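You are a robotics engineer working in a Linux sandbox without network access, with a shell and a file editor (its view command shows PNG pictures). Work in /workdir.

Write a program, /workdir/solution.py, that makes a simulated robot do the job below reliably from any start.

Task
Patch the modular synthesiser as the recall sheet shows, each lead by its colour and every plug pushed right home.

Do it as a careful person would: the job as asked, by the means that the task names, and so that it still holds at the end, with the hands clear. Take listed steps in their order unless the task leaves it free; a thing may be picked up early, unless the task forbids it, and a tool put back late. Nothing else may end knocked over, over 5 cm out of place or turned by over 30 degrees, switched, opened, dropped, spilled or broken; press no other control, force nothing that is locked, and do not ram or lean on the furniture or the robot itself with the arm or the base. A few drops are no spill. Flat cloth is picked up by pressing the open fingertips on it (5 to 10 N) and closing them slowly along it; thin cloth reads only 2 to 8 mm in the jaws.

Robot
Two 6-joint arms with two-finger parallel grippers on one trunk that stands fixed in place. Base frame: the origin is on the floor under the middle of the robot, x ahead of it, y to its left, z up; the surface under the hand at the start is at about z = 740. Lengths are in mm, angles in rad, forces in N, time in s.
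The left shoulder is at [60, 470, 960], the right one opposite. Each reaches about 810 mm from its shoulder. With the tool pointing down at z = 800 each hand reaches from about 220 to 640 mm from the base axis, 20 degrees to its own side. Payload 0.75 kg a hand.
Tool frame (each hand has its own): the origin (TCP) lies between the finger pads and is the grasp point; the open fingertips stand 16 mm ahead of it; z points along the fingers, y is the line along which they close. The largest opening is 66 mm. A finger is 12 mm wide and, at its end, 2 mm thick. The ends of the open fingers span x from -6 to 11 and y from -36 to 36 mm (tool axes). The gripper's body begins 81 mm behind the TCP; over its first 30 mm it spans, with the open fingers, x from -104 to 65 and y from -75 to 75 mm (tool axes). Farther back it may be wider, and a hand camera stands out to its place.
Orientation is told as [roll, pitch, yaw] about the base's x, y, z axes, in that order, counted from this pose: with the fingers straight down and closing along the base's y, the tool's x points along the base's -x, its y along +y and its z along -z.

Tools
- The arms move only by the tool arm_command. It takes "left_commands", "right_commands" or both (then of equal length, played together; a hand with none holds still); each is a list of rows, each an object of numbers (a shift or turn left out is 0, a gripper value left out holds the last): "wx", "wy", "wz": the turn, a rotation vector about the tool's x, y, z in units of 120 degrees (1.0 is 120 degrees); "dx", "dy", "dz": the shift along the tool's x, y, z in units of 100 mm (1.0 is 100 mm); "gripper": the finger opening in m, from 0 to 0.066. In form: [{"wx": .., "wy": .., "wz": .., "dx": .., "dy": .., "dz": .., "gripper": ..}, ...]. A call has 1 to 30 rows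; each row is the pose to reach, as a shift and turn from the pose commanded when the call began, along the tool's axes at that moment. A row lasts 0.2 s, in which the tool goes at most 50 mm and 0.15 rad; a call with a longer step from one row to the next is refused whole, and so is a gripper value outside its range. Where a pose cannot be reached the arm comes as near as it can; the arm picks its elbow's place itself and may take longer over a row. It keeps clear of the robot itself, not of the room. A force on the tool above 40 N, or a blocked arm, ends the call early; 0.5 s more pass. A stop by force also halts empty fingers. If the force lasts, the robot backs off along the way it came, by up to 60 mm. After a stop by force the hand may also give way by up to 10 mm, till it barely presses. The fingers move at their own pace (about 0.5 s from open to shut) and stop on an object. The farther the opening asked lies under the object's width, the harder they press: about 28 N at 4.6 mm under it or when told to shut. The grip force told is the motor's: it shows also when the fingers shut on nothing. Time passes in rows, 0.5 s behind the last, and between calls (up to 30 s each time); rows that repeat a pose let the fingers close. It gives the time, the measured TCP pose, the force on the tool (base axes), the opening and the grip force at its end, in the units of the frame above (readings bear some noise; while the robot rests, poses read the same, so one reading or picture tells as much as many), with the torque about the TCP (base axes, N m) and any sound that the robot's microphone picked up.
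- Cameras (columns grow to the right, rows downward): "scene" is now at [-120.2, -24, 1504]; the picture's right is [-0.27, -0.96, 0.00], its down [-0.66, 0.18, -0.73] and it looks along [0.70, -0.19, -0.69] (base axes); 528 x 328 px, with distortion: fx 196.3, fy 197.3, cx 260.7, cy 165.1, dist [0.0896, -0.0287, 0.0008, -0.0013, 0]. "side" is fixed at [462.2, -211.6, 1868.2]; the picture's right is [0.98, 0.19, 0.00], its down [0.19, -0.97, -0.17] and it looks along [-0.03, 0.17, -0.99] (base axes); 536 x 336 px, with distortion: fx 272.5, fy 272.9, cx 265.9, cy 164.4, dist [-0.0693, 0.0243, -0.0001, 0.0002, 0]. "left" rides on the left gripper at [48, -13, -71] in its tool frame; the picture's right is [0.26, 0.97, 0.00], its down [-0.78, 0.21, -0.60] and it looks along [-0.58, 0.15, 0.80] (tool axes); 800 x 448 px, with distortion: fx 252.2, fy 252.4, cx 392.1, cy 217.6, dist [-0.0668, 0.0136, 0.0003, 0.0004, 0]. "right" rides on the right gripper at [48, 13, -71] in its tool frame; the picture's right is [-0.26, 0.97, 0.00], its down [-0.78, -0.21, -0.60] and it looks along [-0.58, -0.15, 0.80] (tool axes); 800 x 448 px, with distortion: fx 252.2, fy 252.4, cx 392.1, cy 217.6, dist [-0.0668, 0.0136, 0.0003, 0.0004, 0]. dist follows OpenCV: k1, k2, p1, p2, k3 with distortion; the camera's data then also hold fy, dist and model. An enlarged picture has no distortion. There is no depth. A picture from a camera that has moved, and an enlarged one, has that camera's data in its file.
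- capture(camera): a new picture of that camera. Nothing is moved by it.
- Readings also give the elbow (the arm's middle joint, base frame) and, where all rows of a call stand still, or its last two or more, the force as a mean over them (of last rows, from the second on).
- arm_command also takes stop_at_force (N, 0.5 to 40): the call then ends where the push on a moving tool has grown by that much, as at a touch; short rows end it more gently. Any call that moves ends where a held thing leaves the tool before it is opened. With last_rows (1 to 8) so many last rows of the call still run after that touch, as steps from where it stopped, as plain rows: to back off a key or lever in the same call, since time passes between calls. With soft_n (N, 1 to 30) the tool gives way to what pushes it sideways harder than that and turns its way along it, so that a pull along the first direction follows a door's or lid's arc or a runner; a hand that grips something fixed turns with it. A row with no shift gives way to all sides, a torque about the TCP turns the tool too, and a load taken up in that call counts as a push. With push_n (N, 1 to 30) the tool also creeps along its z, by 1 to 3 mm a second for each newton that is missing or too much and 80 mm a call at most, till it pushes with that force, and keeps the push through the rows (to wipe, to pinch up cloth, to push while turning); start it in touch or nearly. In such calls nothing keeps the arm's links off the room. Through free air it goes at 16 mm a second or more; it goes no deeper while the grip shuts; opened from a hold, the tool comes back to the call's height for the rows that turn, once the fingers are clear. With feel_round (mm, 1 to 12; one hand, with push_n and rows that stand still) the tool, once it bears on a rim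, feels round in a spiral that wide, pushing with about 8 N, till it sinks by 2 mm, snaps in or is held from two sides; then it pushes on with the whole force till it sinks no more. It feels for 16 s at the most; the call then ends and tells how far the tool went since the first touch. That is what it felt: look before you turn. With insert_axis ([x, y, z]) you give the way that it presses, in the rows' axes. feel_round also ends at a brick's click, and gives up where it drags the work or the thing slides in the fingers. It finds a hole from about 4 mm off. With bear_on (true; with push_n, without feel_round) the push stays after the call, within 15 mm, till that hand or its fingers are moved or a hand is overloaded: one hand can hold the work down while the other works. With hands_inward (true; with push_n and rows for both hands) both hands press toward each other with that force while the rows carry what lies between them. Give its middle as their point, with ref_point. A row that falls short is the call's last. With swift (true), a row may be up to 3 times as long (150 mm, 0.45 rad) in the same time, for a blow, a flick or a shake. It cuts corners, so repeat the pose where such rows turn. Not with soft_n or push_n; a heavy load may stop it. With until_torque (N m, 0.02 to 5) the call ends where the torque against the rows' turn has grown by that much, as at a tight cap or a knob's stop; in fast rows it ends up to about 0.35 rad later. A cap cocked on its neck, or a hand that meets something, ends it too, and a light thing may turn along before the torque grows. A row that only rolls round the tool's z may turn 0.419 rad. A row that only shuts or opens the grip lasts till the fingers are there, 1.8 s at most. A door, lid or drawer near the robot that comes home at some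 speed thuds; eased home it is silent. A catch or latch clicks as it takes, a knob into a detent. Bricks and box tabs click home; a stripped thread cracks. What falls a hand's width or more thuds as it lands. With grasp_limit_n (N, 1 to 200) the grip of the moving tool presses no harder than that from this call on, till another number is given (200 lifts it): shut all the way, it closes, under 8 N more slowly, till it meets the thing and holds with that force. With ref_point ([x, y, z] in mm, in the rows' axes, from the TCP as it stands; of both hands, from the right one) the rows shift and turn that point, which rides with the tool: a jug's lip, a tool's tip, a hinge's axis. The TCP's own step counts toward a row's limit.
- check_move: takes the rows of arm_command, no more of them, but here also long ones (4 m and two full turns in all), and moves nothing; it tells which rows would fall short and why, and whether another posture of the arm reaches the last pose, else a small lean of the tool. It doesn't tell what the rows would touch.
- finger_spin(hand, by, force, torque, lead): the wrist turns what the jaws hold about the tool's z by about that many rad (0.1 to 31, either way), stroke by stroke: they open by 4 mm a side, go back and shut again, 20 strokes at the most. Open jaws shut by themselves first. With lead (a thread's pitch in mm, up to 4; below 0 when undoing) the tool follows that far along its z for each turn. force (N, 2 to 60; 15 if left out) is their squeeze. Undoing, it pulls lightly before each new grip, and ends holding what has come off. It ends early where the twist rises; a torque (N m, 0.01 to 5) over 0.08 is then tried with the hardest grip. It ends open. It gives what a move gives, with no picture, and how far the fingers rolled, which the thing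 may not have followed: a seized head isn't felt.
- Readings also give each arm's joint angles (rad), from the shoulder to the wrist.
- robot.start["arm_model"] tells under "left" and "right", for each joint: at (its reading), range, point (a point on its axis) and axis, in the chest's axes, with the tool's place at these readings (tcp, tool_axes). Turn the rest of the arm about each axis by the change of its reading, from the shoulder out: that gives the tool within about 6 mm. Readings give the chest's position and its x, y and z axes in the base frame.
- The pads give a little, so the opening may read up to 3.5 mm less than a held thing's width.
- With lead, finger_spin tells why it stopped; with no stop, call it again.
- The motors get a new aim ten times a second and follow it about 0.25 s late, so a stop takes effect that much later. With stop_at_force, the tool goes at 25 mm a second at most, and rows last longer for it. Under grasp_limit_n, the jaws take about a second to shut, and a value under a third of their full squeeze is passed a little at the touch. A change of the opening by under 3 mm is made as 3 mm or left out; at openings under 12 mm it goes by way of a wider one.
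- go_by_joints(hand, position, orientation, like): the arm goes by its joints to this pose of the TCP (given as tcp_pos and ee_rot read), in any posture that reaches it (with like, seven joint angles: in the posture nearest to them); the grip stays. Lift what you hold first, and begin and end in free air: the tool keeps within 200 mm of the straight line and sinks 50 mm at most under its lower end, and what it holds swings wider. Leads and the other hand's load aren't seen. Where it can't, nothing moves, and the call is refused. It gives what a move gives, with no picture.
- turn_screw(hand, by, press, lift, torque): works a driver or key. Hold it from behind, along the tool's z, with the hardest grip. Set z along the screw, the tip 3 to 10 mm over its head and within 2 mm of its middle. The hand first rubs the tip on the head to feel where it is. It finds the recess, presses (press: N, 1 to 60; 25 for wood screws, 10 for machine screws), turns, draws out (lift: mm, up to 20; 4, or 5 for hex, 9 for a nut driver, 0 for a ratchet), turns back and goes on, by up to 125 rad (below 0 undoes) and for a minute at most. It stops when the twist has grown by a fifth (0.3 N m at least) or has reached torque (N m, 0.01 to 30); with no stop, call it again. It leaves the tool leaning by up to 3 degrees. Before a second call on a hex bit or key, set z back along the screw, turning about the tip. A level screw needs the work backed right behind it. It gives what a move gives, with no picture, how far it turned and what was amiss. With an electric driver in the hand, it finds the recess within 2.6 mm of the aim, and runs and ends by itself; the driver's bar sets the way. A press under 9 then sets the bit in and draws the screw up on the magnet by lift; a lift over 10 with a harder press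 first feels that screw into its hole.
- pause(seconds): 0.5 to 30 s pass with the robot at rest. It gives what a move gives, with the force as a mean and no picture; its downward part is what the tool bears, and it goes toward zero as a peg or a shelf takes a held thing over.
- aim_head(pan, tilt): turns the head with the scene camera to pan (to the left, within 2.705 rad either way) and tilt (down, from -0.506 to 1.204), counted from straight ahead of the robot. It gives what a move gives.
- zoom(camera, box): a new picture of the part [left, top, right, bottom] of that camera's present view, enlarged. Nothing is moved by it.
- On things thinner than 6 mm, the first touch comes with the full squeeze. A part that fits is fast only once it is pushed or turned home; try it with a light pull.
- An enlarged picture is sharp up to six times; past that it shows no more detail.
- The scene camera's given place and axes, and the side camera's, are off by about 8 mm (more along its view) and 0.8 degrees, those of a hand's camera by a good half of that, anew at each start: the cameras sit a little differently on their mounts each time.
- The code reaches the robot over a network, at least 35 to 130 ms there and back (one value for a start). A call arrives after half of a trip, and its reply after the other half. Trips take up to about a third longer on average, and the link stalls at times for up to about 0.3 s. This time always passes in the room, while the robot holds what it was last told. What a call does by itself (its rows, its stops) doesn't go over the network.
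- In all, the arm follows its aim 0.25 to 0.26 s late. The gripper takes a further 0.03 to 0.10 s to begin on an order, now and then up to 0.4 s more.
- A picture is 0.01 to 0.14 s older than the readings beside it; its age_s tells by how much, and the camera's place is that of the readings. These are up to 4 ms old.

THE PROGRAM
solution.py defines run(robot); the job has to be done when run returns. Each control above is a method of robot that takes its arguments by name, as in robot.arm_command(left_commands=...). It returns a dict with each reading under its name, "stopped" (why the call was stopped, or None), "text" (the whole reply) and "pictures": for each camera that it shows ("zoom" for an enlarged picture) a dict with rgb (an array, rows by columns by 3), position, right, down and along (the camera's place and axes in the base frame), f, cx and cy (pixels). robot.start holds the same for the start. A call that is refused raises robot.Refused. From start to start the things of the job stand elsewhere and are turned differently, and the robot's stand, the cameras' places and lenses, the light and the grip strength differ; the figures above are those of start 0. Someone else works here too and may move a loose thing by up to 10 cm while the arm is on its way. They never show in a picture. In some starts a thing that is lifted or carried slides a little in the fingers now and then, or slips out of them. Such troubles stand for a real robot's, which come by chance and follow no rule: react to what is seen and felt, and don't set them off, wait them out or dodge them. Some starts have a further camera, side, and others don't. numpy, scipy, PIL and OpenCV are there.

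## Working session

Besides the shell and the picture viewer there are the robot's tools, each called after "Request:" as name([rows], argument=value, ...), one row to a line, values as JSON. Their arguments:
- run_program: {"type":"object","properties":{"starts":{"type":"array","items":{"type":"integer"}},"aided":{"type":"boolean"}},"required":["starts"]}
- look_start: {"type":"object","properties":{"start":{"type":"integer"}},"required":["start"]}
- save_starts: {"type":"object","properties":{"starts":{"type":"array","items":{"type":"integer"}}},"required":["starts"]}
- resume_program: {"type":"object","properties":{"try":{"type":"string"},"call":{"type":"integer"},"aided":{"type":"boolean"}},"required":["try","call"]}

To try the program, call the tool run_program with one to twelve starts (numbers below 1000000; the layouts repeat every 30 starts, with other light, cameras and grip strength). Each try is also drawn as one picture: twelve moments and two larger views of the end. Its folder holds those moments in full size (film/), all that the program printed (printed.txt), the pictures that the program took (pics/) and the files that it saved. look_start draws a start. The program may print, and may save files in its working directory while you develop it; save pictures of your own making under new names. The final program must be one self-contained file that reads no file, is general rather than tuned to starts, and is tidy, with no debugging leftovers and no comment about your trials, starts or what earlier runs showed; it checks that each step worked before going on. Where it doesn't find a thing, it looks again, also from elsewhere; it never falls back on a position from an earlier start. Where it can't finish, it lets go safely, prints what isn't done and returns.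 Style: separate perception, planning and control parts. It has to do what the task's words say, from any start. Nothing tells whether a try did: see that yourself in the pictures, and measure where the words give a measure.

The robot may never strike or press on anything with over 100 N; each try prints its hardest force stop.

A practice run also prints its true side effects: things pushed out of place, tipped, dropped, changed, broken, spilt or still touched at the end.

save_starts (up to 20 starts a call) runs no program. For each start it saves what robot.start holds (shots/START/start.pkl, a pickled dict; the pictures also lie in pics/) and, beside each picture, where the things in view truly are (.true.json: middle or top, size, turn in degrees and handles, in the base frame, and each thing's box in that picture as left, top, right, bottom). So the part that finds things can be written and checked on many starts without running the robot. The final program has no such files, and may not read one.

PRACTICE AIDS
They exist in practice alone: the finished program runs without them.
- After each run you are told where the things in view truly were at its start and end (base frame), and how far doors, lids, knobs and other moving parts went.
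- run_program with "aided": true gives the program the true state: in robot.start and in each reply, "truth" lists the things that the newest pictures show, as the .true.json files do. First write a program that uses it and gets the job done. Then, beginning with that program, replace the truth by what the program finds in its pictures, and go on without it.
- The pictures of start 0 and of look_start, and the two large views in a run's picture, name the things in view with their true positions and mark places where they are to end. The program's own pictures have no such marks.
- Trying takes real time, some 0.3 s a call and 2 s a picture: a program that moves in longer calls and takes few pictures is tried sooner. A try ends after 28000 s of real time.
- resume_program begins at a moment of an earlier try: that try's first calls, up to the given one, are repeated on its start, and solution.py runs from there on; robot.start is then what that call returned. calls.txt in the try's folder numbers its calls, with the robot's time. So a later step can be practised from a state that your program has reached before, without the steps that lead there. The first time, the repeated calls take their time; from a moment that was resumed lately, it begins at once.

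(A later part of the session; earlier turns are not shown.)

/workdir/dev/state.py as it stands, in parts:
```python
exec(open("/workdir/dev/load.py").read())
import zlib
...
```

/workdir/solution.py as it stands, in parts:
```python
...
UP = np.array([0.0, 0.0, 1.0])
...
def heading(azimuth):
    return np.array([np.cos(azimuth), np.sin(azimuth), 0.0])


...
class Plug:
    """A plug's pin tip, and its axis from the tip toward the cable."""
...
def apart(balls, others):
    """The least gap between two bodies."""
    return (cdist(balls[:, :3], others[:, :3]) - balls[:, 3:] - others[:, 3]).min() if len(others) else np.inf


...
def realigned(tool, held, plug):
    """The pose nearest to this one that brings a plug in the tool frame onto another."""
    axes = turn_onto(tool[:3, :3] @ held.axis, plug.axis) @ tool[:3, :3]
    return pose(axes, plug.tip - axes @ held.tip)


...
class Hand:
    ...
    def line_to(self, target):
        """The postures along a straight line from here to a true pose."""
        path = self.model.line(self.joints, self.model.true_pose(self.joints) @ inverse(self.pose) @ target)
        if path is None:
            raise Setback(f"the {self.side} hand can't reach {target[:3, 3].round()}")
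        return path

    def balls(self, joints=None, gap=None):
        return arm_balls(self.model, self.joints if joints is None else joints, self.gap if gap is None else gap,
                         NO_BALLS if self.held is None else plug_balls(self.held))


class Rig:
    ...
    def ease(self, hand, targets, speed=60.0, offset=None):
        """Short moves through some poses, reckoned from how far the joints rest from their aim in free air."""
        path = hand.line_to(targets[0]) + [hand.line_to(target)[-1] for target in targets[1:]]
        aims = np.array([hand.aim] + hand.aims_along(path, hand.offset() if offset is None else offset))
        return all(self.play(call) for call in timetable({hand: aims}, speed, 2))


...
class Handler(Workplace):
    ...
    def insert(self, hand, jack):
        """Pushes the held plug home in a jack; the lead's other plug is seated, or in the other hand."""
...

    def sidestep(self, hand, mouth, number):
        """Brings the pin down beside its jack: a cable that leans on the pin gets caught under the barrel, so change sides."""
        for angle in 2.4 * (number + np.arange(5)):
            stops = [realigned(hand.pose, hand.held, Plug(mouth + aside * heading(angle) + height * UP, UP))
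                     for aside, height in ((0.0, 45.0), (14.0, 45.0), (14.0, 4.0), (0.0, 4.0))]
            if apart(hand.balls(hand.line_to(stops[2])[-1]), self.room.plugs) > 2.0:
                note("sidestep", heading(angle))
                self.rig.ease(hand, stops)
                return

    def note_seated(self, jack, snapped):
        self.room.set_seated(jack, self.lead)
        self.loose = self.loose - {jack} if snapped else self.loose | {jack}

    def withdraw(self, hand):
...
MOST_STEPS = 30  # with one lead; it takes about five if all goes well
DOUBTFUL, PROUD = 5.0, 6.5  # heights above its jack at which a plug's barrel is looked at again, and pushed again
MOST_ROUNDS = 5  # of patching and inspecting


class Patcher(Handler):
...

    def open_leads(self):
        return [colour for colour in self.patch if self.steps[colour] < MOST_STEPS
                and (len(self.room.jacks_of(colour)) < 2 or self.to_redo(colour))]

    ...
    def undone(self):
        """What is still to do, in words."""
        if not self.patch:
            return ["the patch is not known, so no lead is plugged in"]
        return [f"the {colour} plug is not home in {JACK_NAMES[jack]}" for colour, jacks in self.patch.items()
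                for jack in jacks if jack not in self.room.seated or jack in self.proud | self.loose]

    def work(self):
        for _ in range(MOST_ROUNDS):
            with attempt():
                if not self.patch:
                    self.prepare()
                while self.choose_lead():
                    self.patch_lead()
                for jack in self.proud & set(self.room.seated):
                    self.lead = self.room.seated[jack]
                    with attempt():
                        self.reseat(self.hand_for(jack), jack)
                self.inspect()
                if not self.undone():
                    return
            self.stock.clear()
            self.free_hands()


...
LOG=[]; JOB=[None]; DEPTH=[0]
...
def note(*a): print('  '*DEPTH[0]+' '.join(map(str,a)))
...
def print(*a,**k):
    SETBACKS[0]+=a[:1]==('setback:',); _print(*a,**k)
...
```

```bash
cd /workdir; python3 - <<'E'
import sys; sys.path.insert(0,'/workdir')
from dev.ed import *
cut('o_hands','    def sidestep(','    def note_seated','''    def sidestep(self, hand, mouth, number):
        """Brings the pin down beside its jack and sweeps it across, since a cable close by gets caught under the barrel."""
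        def gap(tool):
            return apart(hand.balls(hand.line_to(tool)[-1]), self.room.plugs)

        for beyond, angle in itertools.product((18.0, 0.0), 2.4 * (number + np.arange(5))):
            stops = [realigned(hand.pose, hand.held, Plug(mouth + aside * heading(angle) + height * UP, UP))
                     for aside, height in ((0.0, 45.0), (14.0, 45.0), (14.0, 4.0), (-beyond, 4.0), (0.0, 4.0))]
            if min(map(gap, stops[2:4])) >= min(gap(stops[4]), 2.0):
                note("sidestep", heading(angle), beyond)
                self.rig.ease(hand, stops)
                return

''')
sub('p_job','''MOST_ROUNDS = 5  # of patching and inspecting
''','''MOST_ROUNDS = 5  # of patching and inspecting
MOST_TIME = 3600.0  # in s; the job takes about a third of it
''')
sub('p_job','''    def open_leads(self):
        return [colour for colour in self.patch if self.steps[colour] < MOST_STEPS
''','''    def in_time(self):
        return self.rig.reply["t"] < MOST_TIME

    def open_leads(self):
        return [colour for colour in self.patch if self.steps[colour] < MOST_STEPS and self.in_time()
''')
sub('p_job','''                if not self.undone():
                    return
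''','''                if not self.undone() or not self.in_time():
                    return
''')
E
cat > dev/final.py <<'E'
# builds the clean solution.py from src, and lists names that are never used
import ast,glob,re,collections
src=''.join(open(f).read() for f in sorted(glob.glob('/workdir/src/*.py')))
def debug(v):
    if isinstance(v,ast.IfExp): return debug(v.body)
    return isinstance(v,ast.Call) and re.match(r'(note|snapshot)$|LOG\[',ast.unparse(v.func))
drop=set()
for n in ast.walk(ast.parse(src)):
    if isinstance(n,ast.Expr) and debug(n.value): drop|=set(range(n.lineno,n.end_lineno+1))
out=''.join(l for i,l in enumerate(src.splitlines(True),1) if i not in drop).rstrip()+'\n'
tree=ast.parse(out); open('/workdir/solution.py','w').write(out)
used=collections.Counter(n.id for n in ast.walk(tree) if isinstance(n,ast.Name) and isinstance(n.ctx,ast.Load))+collections.Counter(n.attr for n in ast.walk(tree) if isinstance(n,ast.Attribute) and isinstance(n.ctx,ast.Load))
for n in ast.walk(tree):
    if isinstance(n,(ast.FunctionDef,ast.ClassDef)) and not used[n.name] and not n.name.startswith('__') and n.name!='run': print('unused def',n.name)
    if isinstance(n,(ast.Import,ast.ImportFrom)):
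        for a in n.names:
            if not used[a.asname or a.name]: print('unused import',a.name)
    if isinstance(n,ast.Attribute) and isinstance(n.ctx,ast.Store) and not used[n.attr]: print('unused attr',n.attr)
    if isinstance(n,ast.FunctionDef):
        loads={m.id for m in ast.walk(n) if isinstance(m,ast.Name) and isinstance(m.ctx,ast.Load)}
        for name in {m.id for m in ast.walk(n) if isinstance(m,ast.Name) and isinstance(m.ctx,ast.Store)}|{a.arg for a in n.args.args}:
            if name not in loads and name not in('_','self'): print('unused local',n.name,name)
for n in tree.body:
    if isinstance(n,ast.Assign):
        for m in ast.walk(n):
            if isinstance(m,ast.Name) and isinstance(m.ctx,ast.Store) and not used[m.id]: print('unused const',m.id)
import builtins
stored={n.id for n in ast.walk(tree) if isinstance(n,ast.Name) and isinstance(n.ctx,ast.Store)}|{n.name for n in ast.walk(tree) if isinstance(n,(ast.FunctionDef,ast.ClassDef,ast.ExceptHandler))}|{n.arg for n in ast.walk(tree) if isinstance(n,ast.arg)}|{a.asname or a.name for n in ast.walk(tree) if isinstance(n,(ast.Import,ast.ImportFrom)) for a in n.names}
print('undefined',{n.id for n in ast.walk(tree) if isinstance(n,ast.Name)}-stored-set(dir(builtins)))
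print(len(out.splitlines()),'lines; longest',max(map(len,out.splitlines())),'; dropped',len(drop))
E
python3 dev/final.py; cat src/c_view.py src/f_sheet.py
```

```text
unused def on_level
undefined set()
2618 lines; longest 139 ; dropped 33
# --------------------------------------------------------------------------------------------------
# Perception: pictures
# --------------------------------------------------------------------------------------------------

class View:
    """A picture with its lens and the pose of its camera (x right, y down, z along the view)."""

    def __init__(self, picture):
        self.rgb = np.array(picture["rgb"], np.float32, order="C")
        self.size = np.array(self.rgb.shape[1::-1])
        self.focal = np.array([picture["f"], picture.get("fy") or picture["f"]], float)
        self.centre = np.array([picture["cx"], picture["cy"]], float)
        self.bend = np.zeros(5) if picture.get("dist") is None else np.asarray(picture["dist"], float)
        u, _, v = np.linalg.svd(np.c_[picture["right"], picture["down"], picture["along"]])
        self.told = pose(u @ v, picture["position"])
        self.camera = self.told
        self.joints = self.told_mount = None

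    @property
    def eye(self):
        return self.camera[:3, 3]

    def project(self, points, camera=None):
        """Pixels of points; those behind the camera land far outside the picture."""
        local = apply(inverse(self.camera if camera is None else camera), points)
        depth = np.maximum(local[..., 2], 1e-3)
        x, y = np.clip(local[..., 0] / depth, -4, 4), np.clip(local[..., 1] / depth, -4, 4)
        k1, k2, p1, p2, k3 = self.bend
        r = np.minimum(x * x + y * y, 5.0)
        gain = 1 + r * (k1 + r * (k2 + r * k3))
        bent = np.stack([x * gain + 2 * p1 * x * y + p2 * (r + 2 * x * x),
                         y * gain + p1 * (r + 2 * y * y) + 2 * p2 * x * y], axis=-1)
        return np.where(local[..., 2:] > 1.0, bent * self.focal + self.centre, -1e4)

    def rays(self, pixels):
        pixels = np.asarray(pixels, float)
        lens = np.array([[self.focal[0], 0, self.centre[0]], [0, self.focal[1], self.centre[1]], [0, 0, 1]])
        flat = cv2.undistortPointsIter(pixels.reshape(-1, 1, 2), lens, self.bend, None, None,
                                       (cv2.TERM_CRITERIA_COUNT, 30, 0)).reshape(-1, 2)
        return unit(np.c_[flat, np.ones(len(flat))] @ self.camera[:3, :3].T).reshape(pixels.shape[:-1] + (3,))

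    def on_level(self, pixels, height):
        rays = self.rays(pixels)
        return self.eye + rays * ((height - self.eye[2]) / np.minimum(rays[..., 2:], -1e-6))

    def shows(self, points, border=0.0):
        pixels = self.project(points)
        return np.all((pixels >= border) & (pixels <= self.size - 1 - border), axis=-1)

    def scale_at(self, point):
        """Pixels to the millimetre at this point."""
        return self.focal[0] / max((point - self.eye) @ self.camera[:3, 2], 1.0)

    def zoom_box(self, camera, points, margin):
        """The part of the picture that holds these points, with a margin in mm, from another place of the camera."""
        pixels, size = self.project(points, camera), self.size
        spare = margin * self.focal[0] / distance(points, camera[:3, 3]).min()
        low, high = np.clip(pixels.min(axis=0) - spare, 0, size), np.clip(pixels.max(axis=0) + spare, 0, size)
        half = size * np.clip(((high - low) / size).max(), 1 / 6, 1.0) / 2
        middle = np.clip((low + high) / 2, half, size - half)
        return [int(edge) for edge in np.r_[middle - half, middle + half].round()]

    def blank(self, frame, half_x, half_y):
        """Blackens a rectangle on the x-y plane of a frame."""
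        steps = np.linspace(-1.0, 1.0, 40)
        pixels = self.project(apply(frame, [(x * half_x, y * half_y, 0.0) for x in steps for y in steps]))
        if len(pixels := pixels[pixels[:, 0] > -1e4]):
            cv2.fillConvexPoly(self.rgb, cv2.convexHull(pixels.astype(np.int32)), (0, 0, 0))

    def flatten(self, image, frame, xs, ys):
        """The image as it lies on the x-y plane of a frame; rows follow xs, columns follow ys."""
        grid = np.stack(np.broadcast_arrays(xs[:, None], ys[None, :], 0.0), axis=-1)
        return sample(image, self.project(apply(frame, grid)))


def sample(image, pixels):
    """Image values at pixels (an array of two or three dimensions); zero outside the image."""
    pixels = np.asarray(pixels, np.float32)
    if pixels.ndim == 2:
        return sample(image, pixels[None])[0]
    return cv2.remap(image, pixels[..., 0], pixels[..., 1], cv2.INTER_LINEAR)


def peak_offset(before, at, after):
    return (after - before) / np.maximum(2 * (2 * at - before - after), 1e-9)


# --------------------------------------------------------------------------------------------------
# Perception: the recall sheet
# --------------------------------------------------------------------------------------------------
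# The sheet draws the panel at full size, and its frame lies like the panel's: x up the sheet, y to the left.

SHEET_LEAN, SHEET_HALF_SIZE = deg(60), (165.0, 215.0)


def expected_sheet(panel):
    return panel @ pose(turn_y(-SHEET_LEAN), [330.0, 0.0, 82.0])


def find_dots(view, frame):
    """Round patches of ink, as points on the x-y plane of a frame."""
    xs, ys = np.arange(-240.0, 240.0), np.arange(-420.0, 420.0)
    logs = np.log(view.flatten(view.rgb, frame, xs, ys) + 4.0).astype(np.float32)
    paper = cv2.morphologyEx(cv2.GaussianBlur(logs, (0, 0), 1.5), cv2.MORPH_CLOSE, np.ones((41, 41), np.uint8))
    inked = ((paper - logs).max(axis=2) > 0.25).astype(np.uint8)
    inked = cv2.morphologyEx(inked, cv2.MORPH_OPEN, cv2.getStructuringElement(cv2.MORPH_ELLIPSE, (11, 11)))
    _, _, boxes, middles = cv2.connectedComponentsWithStats(inked)
    sides = boxes[:, 2:4]
    round_ones = (sides.max(axis=1) < 34) & (sides.max(axis=1) < 1.6 * sides.min(axis=1))
    return middles[round_ones, ::-1] + [xs[0], ys[0]]


def dot_colour(view, sheet, jack):
    """The colour of a jack's dot against the paper round it; None for the grey of an unused jack."""
    spot = sheet @ pose(place=JACKS[jack])
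    ink, paper = (view.flatten(view.rgb, spot, steps, steps).reshape(-1, 3)
                  for steps in (np.arange(-3.5, 4.0, 1.0), np.arange(-22.0, 23.0, 2.0)))
    ink = (np.median(ink, axis=0) + 4.0) / (np.percentile(paper, 75, axis=0) + 4.0)
    hue, saturation = hue_and_saturation(np.log(ink))
    if saturation < 0.28:
        return "white" if ink.mean() > 0.87 else None
    return min(HUES, key=lambda colour: abs(wrap(hue - deg(HUES[colour][0]))))


def read_sheet(view, panel):
    """The sheet's frame and each lead's two jacks, or None if the picture leaves any doubt."""
    sheet = expected_sheet(panel)
    dots = find_dots(view, sheet)
    pairs = name_rings(dots)
    if pairs is None:
        return None
    pixels = view.project(apply(sheet, np.c_[dots[pairs[:, 0]], np.zeros(len(pairs))]))
    camera, error = fit_camera(view, JACKS[pairs[:, 1]], pixels, inverse(sheet) @ view.camera)
    sheet = view.camera @ inverse(camera)
    if error > 1.5 * view.scale_at(sheet[:3, 3]) or not view.shows(apply(sheet, JACKS), 6.0).all():
        return None
    patch = {}
    for jack in range(len(JACKS)):
        colour = dot_colour(view, sheet, jack)
        if colour != "white" and jack not in pairs[:, 1]:
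            return None
        patch.setdefault(colour, []).append(jack)
    patch.pop(None, None)
    return (sheet, patch) if all(len(jacks) == 2 for jacks in patch.values()) else None
```

```bash
cd /workdir; cat src/d_panel.py
```

```text
# --------------------------------------------------------------------------------------------------
# Perception: the synthesiser's panel
# --------------------------------------------------------------------------------------------------
# The panel frame lies on the panel between the middle jacks: x to the back, y to the left, z up.

TABLE_Z, PANEL_Z = 740.0, 800.0
COLUMN_PITCH, ROW_PITCH = 56.0, 43.0
RING_INNER, RING_OUTER = 3.68, 9.04
MODULES = {"CLOCK": ("BEAT", "HALF"), "ENVELOPE": ("GATE", "OUT"), "WOBBLE": ("SINE", "SQUARE"),
           "OSCILLATOR": ("PITCH", "RAMP", "PULSE"), "FILTER": ("IN", "CUTOFF", "OUT"),
           "AMPLIFIER": ("IN", "LEVEL", "OUT")}
JACK_NAMES = [f"{module} {jack}" for module, jacks in MODULES.items() for jack in jacks]
JACK_CELLS = np.array([(row, column) for column, jacks in enumerate(MODULES.values()) for row in range(len(jacks))])
JACKS = np.c_[(1 - JACK_CELLS[:, 0]) * ROW_PITCH, (2.5 - JACK_CELLS[:, 1]) * COLUMN_PITCH, np.zeros(len(JACK_CELLS))]

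# The end of an open finger as its hand's camera sees it, in the tool frame.
FINGER_TIP = np.array([0.0, 33.0, 16.0])
FINGER_OUTLINE = np.array([(10.4, 58.0, -14.0), (8.4, 33.2, 16.0), (-1.3, 32.8, 15.0), (-5.4, 32.8, -14.0)])


def find_rings(view, frame, half_x, half_y, step, least):
    """Jack rings on the x-y plane of a frame, as rows of x, y and likeness."""
    xs, ys = np.arange(-half_x, half_x, step), np.arange(-half_y, half_y, step)
    flat = view.flatten(view.rgb.mean(axis=2), frame, xs, ys)
    half = int(12.0 / step)
    radius = np.hypot(*np.mgrid[-half:half + 1, -half:half + 1]) * step
    ring = np.clip((radius - RING_INNER) / step + 0.5, 0, 1) * np.clip((RING_OUTER - radius) / step + 0.5, 0, 1)
    match = cv2.matchTemplate(flat, ring.astype(np.float32), cv2.TM_CCOEFF_NORMED)
    variance = cv2.blur(flat * flat, ring.shape) - cv2.blur(flat, ring.shape) ** 2
    hole, rim, ground = (cv2.filter2D(flat, -1, (part / part.sum()).astype(np.float32))
                         for part in (radius < 2.3, np.abs(radius - 6.3) < 1.5, np.abs(radius - 11.5) < 1.0))
    match[((variance < 16.0) | (rim - hole < 0.3 * (rim - ground)))[half:-half, half:-half]] = 0.0
    peaks = (match == ndimage.maximum_filter(match, 2 * half)) & (match > least)
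    i, j = np.nonzero(peaks[1:-1, 1:-1])
    i, j = i + 1, j + 1
    x = xs[i + half] + step * peak_offset(match[i - 1, j], match[i, j], match[i + 1, j])
    y = ys[j + half] + step * peak_offset(match[i, j - 1], match[i, j], match[i, j + 1])
    return np.c_[x, y, match[i, j]]


def grow_lattice(points, first, second):
    """Row and column numbers of the points that lie on the lattice through two neighbours in a row."""
    across = points[second] - points[first]
    down = np.array([across[1], -across[0]]) * ROW_PITCH / COLUMN_PITCH
    cells = (points - points[first]) @ np.linalg.inv(np.array([down, across]))
    members = np.zeros(len(points), bool)
    for span in (1, 2, 3, 5, 5):
        whole = np.round(cells)
        members = (distance(cells, whole) < 0.22) & (np.abs(whole) <= [2, span]).all(axis=1)
        if members.sum() >= 6 and (np.unique(whole[members, 0], return_counts=True)[1] >= 2).sum() >= 2:
            mapping = cv2.findHomography(points[members], whole[members])[0]
            if mapping is not None:
                cells = cv2.perspectiveTransform(points[None], mapping)[0]
    members &= distance(cells, np.round(cells)) < 0.1
    return np.flatnonzero(members), np.round(cells[members]).astype(int)


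def name_rings(points):
    """Pairs of ring and jack numbers, if the rings fit the panel's layout in one way only."""
    best = (0, 0, [])
    for first, second in itertools.permutations(range(len(points)), 2):
        across = points[second] - points[first]
        if not (0.7 * COLUMN_PITCH < -across[1] < 1.3 * COLUMN_PITCH and abs(across[0]) < 0.55 * -across[1]):
            continue
        rings, cells = grow_lattice(points, first, second)
        fits = [np.argwhere(((cells + shift)[:, None] == JACK_CELLS[None]).all(axis=2))
                for shift in itertools.product(range(3), range(5))]
        fits.sort(key=len, reverse=True)
        if len(fits[0]) > best[0]:
            best = (len(fits[0]), len(fits[1]), [(rings[ring], jack) for ring, jack in fits[0]])
    return np.array(best[2]) if best[0] >= 9 and best[0] > best[1] else None


def fit_camera(view, points, pixels, camera):
    def errors(six):
        return (view.project(points, camera @ nudge(six)) - pixels).ravel()
    fit = least_squares(errors, np.zeros(6), loss="soft_l1", f_scale=0.3, x_scale=[0.01] * 3 + [2.0] * 3)
    return camera @ nudge(fit.x), np.sqrt(np.mean(fit.fun ** 2))


@dataclass
class PanelSighting:
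    view: View
    jacks: np.ndarray
    pixels: np.ndarray
    camera_on_panel: np.ndarray

    def ring_colours(self):
        angles = np.linspace(0, 2 * np.pi, 12, endpoint=False)
        spots = JACKS[self.jacks][:, None] + 6.3 * np.c_[np.cos(angles), np.sin(angles), 0 * angles]
        return sample(self.view.rgb, self.view.project(spots.reshape(-1, 3), self.camera_on_panel))


def grey_tint(sightings):
    """The colour cast of a camera, from the jacks' grey rings."""
    colours = np.vstack([sighting.ring_colours() for sighting in sightings]) + 4.0
    return np.median(colours / colours[:, 1:2], axis=0).astype(np.float32)


def sight_panel(view):
    """Where the camera stands over the panel, from the jack rings; None if too few of them show."""
    frame = pose(place=[450.0, 0.0, PANEL_Z])
    rings = find_rings(view, frame, 280.0, 380.0, 1.0, 0.52)
    rings = rings[np.argsort(-rings[:, 2])[:30]]
    pairs = name_rings(rings[:, :2])
    if pairs is None:
        return None
    jacks, found = pairs[:, 1], apply(frame, rings[pairs[:, 0]] * [1, 1, 0])
    frame = pose(place=found.mean(axis=0) - JACKS[jacks].mean(axis=0))
    camera, _ = fit_camera(view, JACKS[jacks], view.project(found), inverse(frame) @ view.camera)
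    for _ in range(2):
        frame = view.camera @ inverse(camera)
        rings = find_rings(view, frame, 65.0, 162.0, 0.5, 0.7) * [1, 1, 0]
        near, jacks = np.nonzero(distance(rings[:, None], JACKS[None]) < 3.0)
        if len(jacks) < 8:
            return None
        pixels = view.project(apply(frame, rings[near]))
        camera, error = fit_camera(view, JACKS[jacks], pixels, camera)
    return PanelSighting(view, jacks, pixels, camera) if error < 0.002 * view.focal[0] else None


def find_fingertips(views, mount):
    """The open fingers' tips in the tool frame, and their pixels: they stay dark in all of a hand's views."""
    image = np.percentile([np.log(view.rgb.mean(axis=2) + 8.0) for view in views], 80, axis=0).astype(np.float32)
    found = []
    for mirror in ([1, -1, 1], [1, 1, 1]):
        tip, wedge = views[0].project(FINGER_TIP * mirror, mount), np.ones((164, 164), np.float32)
        corners = views[0].project(FINGER_OUTLINE * mirror, mount) - tip
        cv2.fillConvexPoly(wedge, np.round((corners * 4 + 81.5) * 16).astype(np.int32), 0.0, shift=4)
        match = cv2.matchTemplate(cv2.getRectSubPix(image, (141, 141), tuple(map(float, tip))),
                                  cv2.resize(wedge, (41, 41), interpolation=cv2.INTER_AREA), cv2.TM_CCOEFF_NORMED)
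        i, j = np.add(np.unravel_index(np.argmax(match[1:-1, 1:-1]), (99, 99)), 1)
        if match[i, j] > 0.75:
            found.append((FINGER_TIP * mirror,
                          tip - 50 + [j + peak_offset(*match[i, j - 1:j + 2]), i + peak_offset(*match[i - 1:i + 2, j])]))
    return found


def calibrate(arms, sightings):
    """Fits both arms' errors and the panel's place to the sightings; returns the panel frame and the misfits."""
    count = len(ArmModel.ERROR_SPREAD)
    tips = [(arm, sightings[side][0].view, *found) for side, arm in arms.items()
            for found in find_fingertips([sighting.view for sighting in sightings[side]], arm.mount)]
    seen = [(arms[side], sighting) for side in arms for sighting in sightings[side]]
    guess = np.mean([(s.view.camera @ inverse(s.camera_on_panel))[:2, 3] for _, s in seen], axis=0)

    def unpack(values):
        for number, arm in enumerate(arms.values()):
            arm.set_errors(values[3 + number * count:][:count] * ArmModel.ERROR_SPREAD)
        return pose(turn_z(values[2] / 100), [guess[0] + values[0], guess[1] + values[1], PANEL_Z])

    def misfits(values):
        panel, rows = unpack(values), []
        for arm, sighting in seen:
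            truly = inverse(panel) @ arm.true_camera(sighting.view.told, sighting.view.joints)
            slip = truly @ inverse(sighting.camera_on_panel)
            spin = (slip[[2, 0, 1], [1, 2, 0]] - slip[[1, 2, 0], [2, 0, 1]]) / 2
            rows.append(np.r_[spin / deg(0.15), slip[:3, 3] / 0.7])
        return np.array(rows)

    def errors(values):
        return np.concatenate([misfits(values).ravel(), values[3:]]
                              + [(view.project(tip, arm.mount) - pixel) / 0.7 for arm, view, tip, pixel in tips])

    start = np.concatenate([np.zeros(3)] + [arm.errors / ArmModel.ERROR_SPREAD for arm in arms.values()])
    fit = least_squares(errors, start, loss="soft_l1", f_scale=2.0)
    return unpack(fit.x), np.sqrt((misfits(fit.x) ** 2).mean(axis=1))


def markings(view, frame, xs, ys):
    """What is marked on the x-y plane of a frame, free of the light on it; zero where the view does not show it."""
    grey = view.rgb.mean(axis=2)
    grey = cv2.GaussianBlur(np.log(grey + 12.0), (0, 0), max(0.4 * view.scale_at(frame[:3, 3]), 0.5))
    flat, shown = (view.flatten(image, frame, xs, ys) for image in (grey, np.ones_like(grey)))
    detail = (cv2.GaussianBlur(flat, (0, 0), 1.0) - cv2.GaussianBlur(flat, (0, 0), 3.5)) * (cv2.blur(shown, (15, 15)) > 0.99)
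    return detail / np.sqrt(cv2.GaussianBlur(detail ** 2, (0, 0), 8.0) + 0.05 ** 2)


class PanelFace:
    """What the bare panel looks like from above, to find it again among the cables if it is shifted."""

    HALF_SIZE, REACH = np.array([70, 178]), 200

    def __init__(self, sightings):
        xs, ys = (np.arange(-half, half + 1.0) for half in self.HALF_SIZE)
        self.face = np.mean([markings(s.view, s.view.camera @ inverse(s.camera_on_panel), xs, ys) for s in sightings], axis=0)

    def search(self, view, panel, reach, yaws, step):
        """The frame near this one on which the view fits the face best, and how well it does."""
        half = round(np.linalg.norm(self.HALF_SIZE)) + reach + 2
        steps, fits = np.arange(-half, half + 1.0), []
        image, size = markings(view, panel, steps, steps), 2 * (self.HALF_SIZE + reach) // step + 1
        for yaw in yaws:
            axes = turn_z(yaw)[1::-1, 1::-1]
            turned = cv2.warpAffine(image, np.c_[step * axes, half - axes @ (self.HALF_SIZE + reach)[::-1]], size[::-1].tolist(),
                                    flags=cv2.INTER_LINEAR | cv2.WARP_INVERSE_MAP)
            merits = cv2.matchTemplate(turned, self.face[::step, ::step].copy(), cv2.TM_CCORR_NORMED)
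            shift = np.multiply(np.unravel_index(np.argmax(merits), merits.shape), step) - reach
            fits.append((merits.max(), panel @ pose(turn_z(yaw)) @ pose(place=[*shift, 0.0])))
        return max(fits, key=lambda fit: fit[0])

    def find(self, view, panel):
        """The panel's frame as the view shows it, given where it was; None if too little of it shows."""
        fits = []
        for reach, most_yaw in ((10, 1.6), (self.REACH, 40.0)):
            _, frame = self.search(view, panel, reach, deg(np.arange(-most_yaw, most_yaw + 0.1, 1.6)), 2)
            fits.append(self.search(view, frame, 3, deg(np.arange(-1.25, 1.3, 0.25)), 1))
        (near_merit, near), (far_merit, far) = fits
        note(f"panel check {near_merit:.2f}", (near - panel)[:2, 3], *([f"{far_merit:.2f}", (far - panel)[:2, 3], np.degrees(gap_between(far, panel)[1]).round(1)] if far_merit > near_merit + 0.02 else [])) if far_merit > 0.2 else None
        if far_merit > max(near_merit + 0.1, 0.33):  # the jacks' rows and columns look alike, so a shift has to be plain
            return far
        return near if near_merit > 0.25 else None


def fit_jack(view, panel, jack, reaches=(3.0, 2.0, 1.0, 0.5)):
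    """The middle of a jack from the edges of its ring, and the share of those edges that show."""
    angles = np.linspace(0, 2 * np.pi, 48, endpoint=False)
    radial = np.tile(np.c_[np.cos(angles), np.sin(angles), 0 * angles] @ panel[:3, :3].T, (2, 1))
    radius = np.repeat([RING_OUTER, RING_INNER], len(angles))[:, None]
    rising = np.repeat([-1.0, 1.0], len(angles))[:, None]
    image = cv2.GaussianBlur(view.rgb.mean(axis=2), (0, 0), 0.8)
    expected = apply(panel, JACKS[jack])
    rings = find_rings(view, pose(panel[:3, :3], expected), 26.0, 26.0, 0.5, 0.45)
    if not len(rings):
        return expected, 0.0
    middle = expected + panel[:3, :2] @ rings[np.argmax(rings[:, 2]), :2]
    scale = view.scale_at(middle)
    for reach in reaches:
        pixels = view.project(middle + radius * radial)
        along = view.project(middle + radius * radial + 0.1 * np.cross(UP, radial)) - pixels
        normals = unit(np.c_[-along[:, 1], along[:, 0]])
        steps = np.arange(-1, 1.01, 0.05) * max(0.5 * reach * scale, 2.0)
        lines = pixels[:, None] + steps[None, :, None] * normals[:, None]
        step = rising * (sample(image, lines + normals[:, None]) - sample(image, lines - normals[:, None]))
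        best, rows = 1 + np.argmax(step[:, 1:-1], axis=1), np.arange(len(step))
        fine = np.clip(peak_offset(*(step[rows, best + k] for k in (-1, 0, 1))), -1, 1)
        edges = pixels + (steps[best] + fine * (steps[1] - steps[0]))[:, None] * normals
        weights = ramp(step[rows, best], 3.0, 12.0)

        def misfits(place):
            return np.sum((view.project(place + radius * radial) - edges) * normals, axis=1) / scale

        middle = least_squares(lambda place: np.r_[weights * misfits(place) / (0.1 * reach), (place - expected)[2] / 2.0],
                               middle, loss="cauchy").x
    return middle, np.mean((np.abs(misfits(middle)) < 0.2) & (weights > 0.3))
```

```bash
cd /workdir; cat src/e_plug.py
```

```text
# --------------------------------------------------------------------------------------------------
# Perception: colours and plugs
# --------------------------------------------------------------------------------------------------

# hue in degrees, its tolerance, least saturation
HUES = {"red": (-3.0, 12.0, 0.7), "yellow": (-56.0, 9.0, 0.95), "green": (-127.0, 25.0, 0.35),
        "blue": (148.0, 22.0, 0.5), "purple": (85.0, 22.0, 0.33)}
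COLOURS = (*HUES, "white")

# A plug's outline: distance from the pin's tip, radius.
PIN_LENGTH, PIN_RADIUS, BARREL_END, BARREL_RADIUS, PLUG_LENGTH = 29.4, 3.0, 61.8, 7.0, 74.0
CABLE_LENGTH, CABLE_BEND = 345.0, 34.0
GOOD_FIT = 0.55  # the least share of a plug's outline that has to lie on edges in the picture
PROFILE = np.array([(0.0, 1.8), (1.5, PIN_RADIUS), (PIN_LENGTH, PIN_RADIUS), (PIN_LENGTH, 6.05), (30.9, BARREL_RADIUS),
                    (BARREL_END, BARREL_RADIUS), (65.6, 4.4), (PLUG_LENGTH, 3.3)])


def hue_and_saturation(logs):
    """Hue and saturation from the logarithms of red, green and blue; both are free of brightness."""
    red, blue = logs[..., 0] - logs[..., 1], logs[..., 2] - logs[..., 1]
    u, v = red - blue / 2, blue * np.sqrt(0.75)
    return np.arctan2(v, u), np.hypot(u, v)


def likeness(rgb, colour):
    """How much pixels look like a lead of this colour, from 0 to 1."""
    angle, saturation = hue_and_saturation(np.log(np.asarray(rgb, np.float32) + 4.0))
    brightest = np.max(rgb, axis=-1)
    if colour == "white":
        return ramp(saturation, 0.3, 0.15) * ramp(brightest, 70.0, 130.0)
    hue, tolerance, least = HUES[colour]
    off = np.abs(wrap(angle - deg(hue))) / deg(tolerance)
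    return ramp(off, 1.4, 0.8) * ramp(saturation, 0.8 * least, 1.1 * least) * ramp(brightest, 14.0, 26.0)


@dataclass
class Plug:
    """A plug's pin tip, and its axis from the tip toward the cable."""
    tip: np.ndarray
    axis: np.ndarray

    def at(self, along):
        return self.tip + np.multiply.outer(along, self.axis)

    def moved(self, matrix):
        return Plug(apply(matrix, self.tip), matrix[:3, :3] @ self.axis)

    def varied(self, five):
        """The plug shifted, and tilted about its barrel."""
        axis = unit(basis(self.axis) @ [five[3], five[4], 1.0])
        return Plug(self.at(40.0) + five[:3] - 40.0 * axis, axis)


# Where a plug's outline is traced: along both its sides, and round three rims (distance, radius, facing, angles).
SIDE_SPOTS = np.r_[np.arange(4.0, 25.0, 3.0), np.arange(32.0, 61.0, 2.4), 62.7, 63.7, 64.7, 68.0, 70.5, 73.0]
RIMS = ((*PROFILE[0], -1, deg([-50, -20, 20, 50])), (*PROFILE[3], -1, deg([-65, -55, -45, -35, 35, 45, 55, 65])),
        (*PROFILE[-1], 1, deg([-45, -15, 15, 45])))
OUTLINE_SPOTS = np.concatenate([SIDE_SPOTS, SIDE_SPOTS] + [np.full(len(rim[3]), rim[0]) for rim in RIMS])
ON_PIN = OUTLINE_SPOTS < PIN_LENGTH


def plug_outline(plug, eye):
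    """Points of the plug's outline as seen from the eye, and the outward directions there."""
    along, radius = np.tile(SIDE_SPOTS, 2), np.tile(np.interp(SIDE_SPOTS, *PROFILE.T), 2)
    slope = (np.interp(along + 0.1, *PROFILE.T) - radius) / 0.1
    depth = (plug.tip - eye) @ plug.axis
    away = plug.tip - eye - depth * plug.axis
    cosine = np.clip((slope * (depth + along) - radius) / np.linalg.norm(away), -0.95, 0.95)
    sine = np.sqrt(1 - cosine ** 2) * np.repeat([1, -1], len(SIDE_SPOTS))
    away, side = unit(away), unit(np.cross(plug.axis, away))
    radial = np.outer(cosine, away) + np.outer(sine, side)
    points, outward = [plug.at(along) + radius[:, None] * radial], [radial - np.outer(slope, plug.axis)]
    for rim_along, rim_radius, facing, angles in RIMS:
        radial = np.outer(np.cos(angles), away * -facing * np.sign(depth + rim_along)) + np.outer(np.sin(angles), side)
        points.append(plug.at(rim_along) + rim_radius * radial)
        normal = np.cross(np.cross(plug.axis, radial), points[-1] - eye)
        outward.append(normal * facing * np.sign(normal @ plug.axis)[:, None])
    return np.vstack(points), unit(np.vstack(outward))


class EdgeFinder:
    """Finds what may be a plug's edges in a view, near those of a guess."""

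    def __init__(self, view, colour):
        self.view = view
        self.image = cv2.GaussianBlur(np.sqrt(view.rgb + 4.0), (0, 0), 0.8)
        self.colour = colour
        self.rarity = 0.0 if colour == "white" else 0.8  # walls, paper and pins look white too

    def find(self, plug, reach):
        """For each point of the outline its pixel, its normal, and the offsets (mm) and strengths of some edges."""
        points, outward = plug_outline(plug, self.view.eye)
        pixels = self.view.project(points)
        along = self.view.project(points + 0.1 * np.cross(unit(points - self.view.eye), outward)) - pixels
        along /= np.maximum(np.linalg.norm(along, axis=1, keepdims=True), 1e-9)
        normals = np.c_[along[:, 1], -along[:, 0]]
        normals *= np.sign(np.sum(normals * (self.view.project(points + 0.1 * outward) - pixels), axis=1))[:, None]
        scale = self.view.scale_at(plug.at(40.0))
        inset, half = max(round(2.6 * scale), 4), math.ceil(2 * max(reach * scale, 2.0))
        steps = np.arange(-half - inset, half + inset + 1) / 2
        lines = pixels[:, None] + steps[None, :, None] * normals[:, None]
        spread = np.where(np.arange(len(points)) < 2 * len(SIDE_SPOTS), 0.5, 0.2)[:, None, None] * scale * along[:, None]
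        profile = np.mean([sample(self.image, lines + share * spread) for share in (-1.5, -0.5, 0.5, 1.5)], axis=0)

        def beside(values, offset):
            return values[:, inset + offset:len(steps) - inset + offset]

        step = np.linalg.norm(beside(profile, 2) - beside(profile, -2), axis=2)
        like = likeness(np.maximum(profile ** 2 - 4.0, 0.0), self.colour)
        inside, outside = np.maximum(beside(like, -inset), beside(like, -inset // 2)), beside(like, max(inset // 2, 4))
        unlike_inside, unlike_outside = 1.0 - self.rarity * inside, 1.0 - self.rarity * outside
        fitting = np.select([ON_PIN[:, None], OUTLINE_SPOTS[:, None] == PLUG_LENGTH],
                            [0.6 * unlike_inside * unlike_outside, 0.6 * inside], (0.3 + 0.7 * inside) * unlike_outside)
        peaks = (step[:, 1:-1] >= step[:, :-2]) & (step[:, 1:-1] > step[:, 2:])
        strength = (ramp(step, 0.25, 1.2) * fitting)[:, 1:-1] * peaks * self.view.shows(points, 3.0)[:, None]
        places = steps[inset + 1:-inset - 1] + peak_offset(step[:, :-2], step[:, 1:-1], step[:, 2:]).clip(-1, 1) / 2
        best = np.argsort(-strength, axis=1)[:, :5]
        return pixels, normals / scale, np.take_along_axis(places, best, 1) / scale, np.take_along_axis(strength, best, 1)


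def linearised(plug, errors):
    """The errors of a plug, and their slopes along its five freedoms."""
    now = errors(plug)
    return now, np.array([(errors(plug.varied(step)) - now) / step.sum() for step in np.diag([0.01] * 3 + [0.0002] * 2)]).T


def of_other_colour(view, plug, colour):
    """Whether a plug's barrel clearly looks like that of another lead."""
    side = unit(np.cross(plug.axis, plug.at(45.0) - view.eye))
    rgb = sample(view.rgb, view.project(plug.at(np.arange(33.0, 61.0, 2.0))[:, None] + np.outer([-3.5, 0.0, 3.5], side)))
    return max(likeness(rgb, other).mean() for other in COLOURS) > likeness(rgb, colour).mean() + 0.3


def fit_plug(view, colour, guess, prior, reaches=(4.0, 3.0, 1.5), with_pin=True):
    """Draws a guess onto the plug's edges; returns the plug and the share of its outline that lies on edges."""
    finder, plug, counted = EdgeFinder(view, colour), guess, ~ON_PIN | with_pin
    finest = max(0.11, 0.35 / view.scale_at(plug.at(40.0)))
    for reach in reaches:
        pixels, normals, offsets, strengths = finder.find(plug, reach)
        strengths *= counted[:, None]
        _, slopes = linearised(plug, lambda p: np.sum((view.project(plug_outline(p, view.eye)[0]) - pixels) * normals, axis=1))
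        misfit, pulls = linearised(plug, prior)
        stiffness = pulls.T @ pulls
        scatter = np.linalg.cholesky(np.linalg.inv(slopes.T @ slopes / len(slopes) / (0.25 * reach) ** 2 + stiffness))
        moves = np.random.default_rng(0).normal(size=(150, 5)) @ scatter.T * np.linspace(0.0, 1.3, 150)[:, None]
        for noise in np.r_[np.geomspace(max(0.1 * reach, finest), finest, 6), finest, finest]:
            support = strengths * np.exp(-0.5 * ((offsets - (moves @ slopes.T)[..., None]) / (1.5 * noise)) ** 2)
            weights = support / (support.sum(axis=2, keepdims=True) + 0.08) / (1.5 * noise) ** 2
            moves = np.linalg.solve((slopes.T * weights.sum(axis=2)[:, None]) @ slopes + stiffness,
                                    ((weights * offsets).sum(axis=2) @ slopes - misfit @ pulls)[..., None])[..., 0]
        best = np.argmax(np.log(support.sum(axis=2) + 0.08).sum(axis=1) - 0.5 * ((moves @ pulls.T + misfit) ** 2).sum(axis=1))
        plug = plug.varied(moves[best])
    if of_other_colour(view, plug, colour):
        return plug, 0.0
    shown = view.shows(plug_outline(plug, view.eye)[0], 3.0) & counted
    return plug, ramp(support[best].sum(axis=1), 0.03, 0.2).sum() / max(shown.sum(), counted.sum() / 2)


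def plug_pattern():
    """Spots round a plug's barrel (along, across) and how their colour speaks for or against it."""
    parts = [(np.arange(33, 60, 3.7), (-4.5, -1.5, 1.5, 4.5), 1.0), (np.arange(64, 84, 3), (0,), 0.3),
             (np.arange(32, 62, 5), (-10.5, 10.5), -0.8), (np.arange(68, 82, 4), (-7.5, 7.5), -0.3),
             ((18, 21.5, 25), (-5.5, 5.5), -0.4), ((10, 15, 20, 25), (0,), -0.2)]
    spots = [(along - 45.0, across, weight / len(alongs) / len(acrosses))
             for alongs, acrosses, weight in parts for along in alongs for across in acrosses]
    return np.array(spots)[:, :2], np.array(spots)[:, 2]


def sketch_plugs(view, colour, frame, half_x, half_y):
    """Rough plugs that lie on the x-y plane of a frame, found by their colour; the likeliest first."""
    xs, ys = np.arange(-half_x, half_x), np.arange(-half_y, half_y)
    flat = view.flatten(likeness(view.rgb, colour).astype(np.float32), frame, xs, ys)
    thick = cv2.blur(flat, (7, 7)) - 0.7 * cv2.blur(flat, (41, 41))
    places = np.argwhere(thick[::2, ::2] > 0.3) * 2
    places = places[np.argsort(-thick[tuple(places.T)])[:4000]]
    if not len(places):
        return []
    flat, (spots, weights), angles = cv2.GaussianBlur(flat, (0, 0), 1.0), plug_pattern(), deg(np.arange(0, 360, 7.5))
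    merits = np.array([sample(flat, (places[:, None] + spots @ turn_z(-angle)[:2, :2])[..., ::-1]) @ weights for angle in angles])
    found, best = [], merits.max(axis=0)
    while best.max() > 0.8 and len(found) < 4:
        place, angle = places[np.argmax(best)], angles[np.argmax(merits[:, np.argmax(best)])]
        axis = frame[:3, :3] @ heading(angle)
        found.append(Plug(apply(frame, [*(place + [xs[0], ys[0]]), 0.0]) - 45.0 * axis, axis))
        best[(np.abs((places - place) @ turn_z(angle)[:2, :2]) < [35.0, 11.0]).all(axis=1)] = 0.0
    return found


def near_guess(guess, shift, tilt):
    """A prior that holds a plug's barrel within about so many mm, and its axis within so many rad, of a guess."""
    return lambda plug: np.r_[(plug.at(45.0) - guess.at(45.0)) / shift, (plug.axis - guess.axis) / tilt]


def in_fingers(tool, held, shift, tilt):
    """A prior that holds a plug midway between the fingers, and near a given place in the tool frame."""
    def errors(plug):
        plug = plug.moved(into)
        return np.r_[(plug.at(spot) - held.at(spot) * [1, 0, 1]) / [shift, 0.5, shift],
                     (plug.axis - held.axis * [1, 0, 1]) / [tilt, 0.012, tilt]]
    into, spot = inverse(tool), grip_spot(held)
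    return errors


def grip_spot(held):
    """How far from its tip the fingers hold a plug that is given in the tool frame."""
    return held.tip[0] / -held.axis[0]


def lying_plugs(view, colour, middle, half):
    """The plugs of a colour that lie on a level top, within so many mm (x, y) of a place on it."""
    plugs = []
    for guess in sketch_plugs(view, colour, pose(place=middle + BARREL_RADIUS * UP), *half):
        plug, share = fit_plug(view, colour, guess, near_guess(guess, np.array([5.0, 5.0, 1.0]), np.array([0.2, 0.2, 0.04])))
        if share > GOOD_FIT:
            plugs.append(plug)
    return plugs


def outline_kernels():
    """Weights over a plug's picture (1 mm cells) for edges along it, for edges across it, and for its colour."""
    along, across = np.mgrid[-3:88, -9:10].astype(float)
    radius = np.interp(along, *PROFILE.T, left=-9.0, right=2.6)
    side, barrel = np.exp(-(np.abs(across) - radius) ** 2), (along > 33) & (along < 62) & (np.abs(across) < 5)
    ends = np.exp(-(along - PIN_LENGTH) ** 2) * (np.abs(across) < 7) + np.exp(-along ** 2) * (np.abs(across) < 3)
    return side / side.sum(), 0.4 * ends / ends.sum() - 0.5 * barrel / barrel.sum(), 0.6 * barrel / barrel.sum()


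def outlined_plugs(view, colour, guess, doubt):
    """Rough plugs round a guess, found by their edges; the likeliest first."""
    side = unit(np.cross(guess.at(45.0) - view.eye, guess.axis))
    frame = pose(np.c_[guess.axis, side, np.cross(guess.axis, side)], guess.at(45.0))
    image = cv2.GaussianBlur(view.rgb, (0, 0), max(0.4 * view.scale_at(guess.at(45.0)), 0.5))
    images = np.sqrt(image + 4.0), likeness(image, colour).astype(np.float32)
    sizes = np.exp(np.linspace(-1, 1, 5) * min(doubt / distance(view.eye, guess.at(45.0)), 0.4))
    reach, kernels, found = round(1.6 * doubt + 6), outline_kernels(), []
    xs, ys = np.arange(-48.0 - reach, 43.0 + reach), np.arange(-9.0 - reach, 10.0 + reach)
    for angle, size in itertools.product(deg(np.linspace(-1, 1, 11) * (12.0 + doubt / 2)), sizes):
        turned = frame @ pose(turn_z(angle))
        flat, like = (view.flatten(image, turned, size * xs, size * ys) for image in images)
        layers = [ramp(np.linalg.norm(np.gradient(flat, axis=axis), axis=2), 0.1, 0.6) for axis in (1, 0)] + [like]
        merits = sum(cv2.matchTemplate(layer.astype(np.float32), kernel.astype(np.float32), cv2.TM_CCORR)
                     for layer, kernel in zip(layers, kernels))
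        spot = np.subtract(np.unravel_index(np.argmax(merits), merits.shape), reach)
        barrel = view.eye + (apply(turned, [*size * spot, 0.0]) - view.eye) / size
        found.append((merits.max(), Plug(barrel - 45.0 * turned[:3, 0], turned[:3, 0])))
    plugs = []
    for _, plug in sorted(found, key=lambda item: -item[0]):
        if all(distance(plug.at(45.0), other.at(45.0)) > 8.0 for other in plugs):
            plugs.append(plug)
    return plugs[:4]


def find_plug(view, colour, guess, doubt):
    """The plug within about so many mm of a guess, and how well it fits."""
    plug, share = fit_plug(view, colour, guess, near_guess(guess, doubt, 0.03 * doubt))
    if share > 0.8 or (share > GOOD_FIT and doubt < 5.0):
        return plug, share
    fits = [fit_plug(view, colour, rough, near_guess(rough, doubt, 0.4), (5.0, 4.0, 3.0, 1.5))
            for rough in outlined_plugs(view, colour, guess, doubt)]
    return max([(plug, share + 0.03)] + fits, key=lambda fit: fit[1])


def standing_plug(view, colour, mouth):
    """The plug of this colour that stands in a jack, home or not; None if it does not show there."""
    fits = []
    for proud in (0.0, 6.0, 12.0, 18.0, 24.0):
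        guess = Plug(mouth + (proud - PIN_LENGTH) * UP, UP)
        fits.append(fit_plug(view, colour, guess, near_guess(guess, np.array([0.7, 0.7, 4.0]), 0.02), (4.0, 1.5), False))
    plug, share = max(fits, key=lambda fit: fit[1])
    note(f"standing {colour} {share:.2f}", plug.at(PIN_LENGTH) - mouth, np.degrees(plug.axis[:2]))
    return plug if share > GOOD_FIT else None


def lead_marks(view, colours, middle, half):
    """Where each lead lies on the desk, as points, and for each pair the area in which the second lies across the first."""
    frame, (xs, ys) = pose(place=[*middle[:2], TABLE_Z + 4.0]), (np.arange(-size, size) for size in half)
    masks = {colour: (view.flatten(likeness(view.rgb, colour).astype(np.float32), frame, xs, ys) > 0.5).astype(np.uint8)
             for colour in colours}
    disc = cv2.getStructuringElement(cv2.MORPH_ELLIPSE, (15, 15))
    bridged = {colour: cv2.morphologyEx(mask, cv2.MORPH_CLOSE, disc) for colour, mask in masks.items()}
    points = {colour: apply(frame, np.insert(np.argwhere(mask[::2, ::2]) * 2.0 - half, 2, 0.0, axis=1))
              for colour, mask in masks.items()}
    return points, collections.Counter({(under, over): int((bridged[under] & masks[over]).sum())
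                                        for under, over in itertools.permutations(colours, 2)})
```

```bash
cd /workdir && grep -n "on_level" -r src | head; ls; ls dev; ls runs | tail -5
```

```text
src/c_view.py:42:    def on_level(self, pixels, height):
__pycache__
dev
pics
runs
shots
solution.py
src
start0
tmp
an9.py
balls.py
cam.py
cl.py
colstat.py
dbg.py
depth.py
desk.py
drape.py
ed.py
ex10.py
ex11.py
ex12.py
ex13.py
ex14.py
ex15.py
ex16.py
ex17.py
ex18.py
ex19.py
ex2.py
ex20.py
ex21.py
ex22.py
ex23.py
ex24.py
ex25.py
ex26.py
ex27.py
ex28.py
ex29.py
ex3.py
ex4.py
ex5.py
ex6.py
ex7.py
ex8.py
ex9.py
face.py
final.py
fitchk.py
forces.py
hk.sh
kin.py
last.sh
lg.sh
lm.py
load.py
mk.sh
mock.py
mont.py
overlap.py
pan0.py
presses.py
prof.py
raw.py
recal0.py
rel.py
res.py
resid.py
ring.py
ring2.py
sb.sh
sh.py
snap.py
snaps.py
state.py
t1.py
takes.py
uw.py
winding.py
wrap.py
wrapplan.py
wraps.py
063_start158
063_start162
064_start122
065_start136
066_start136
```

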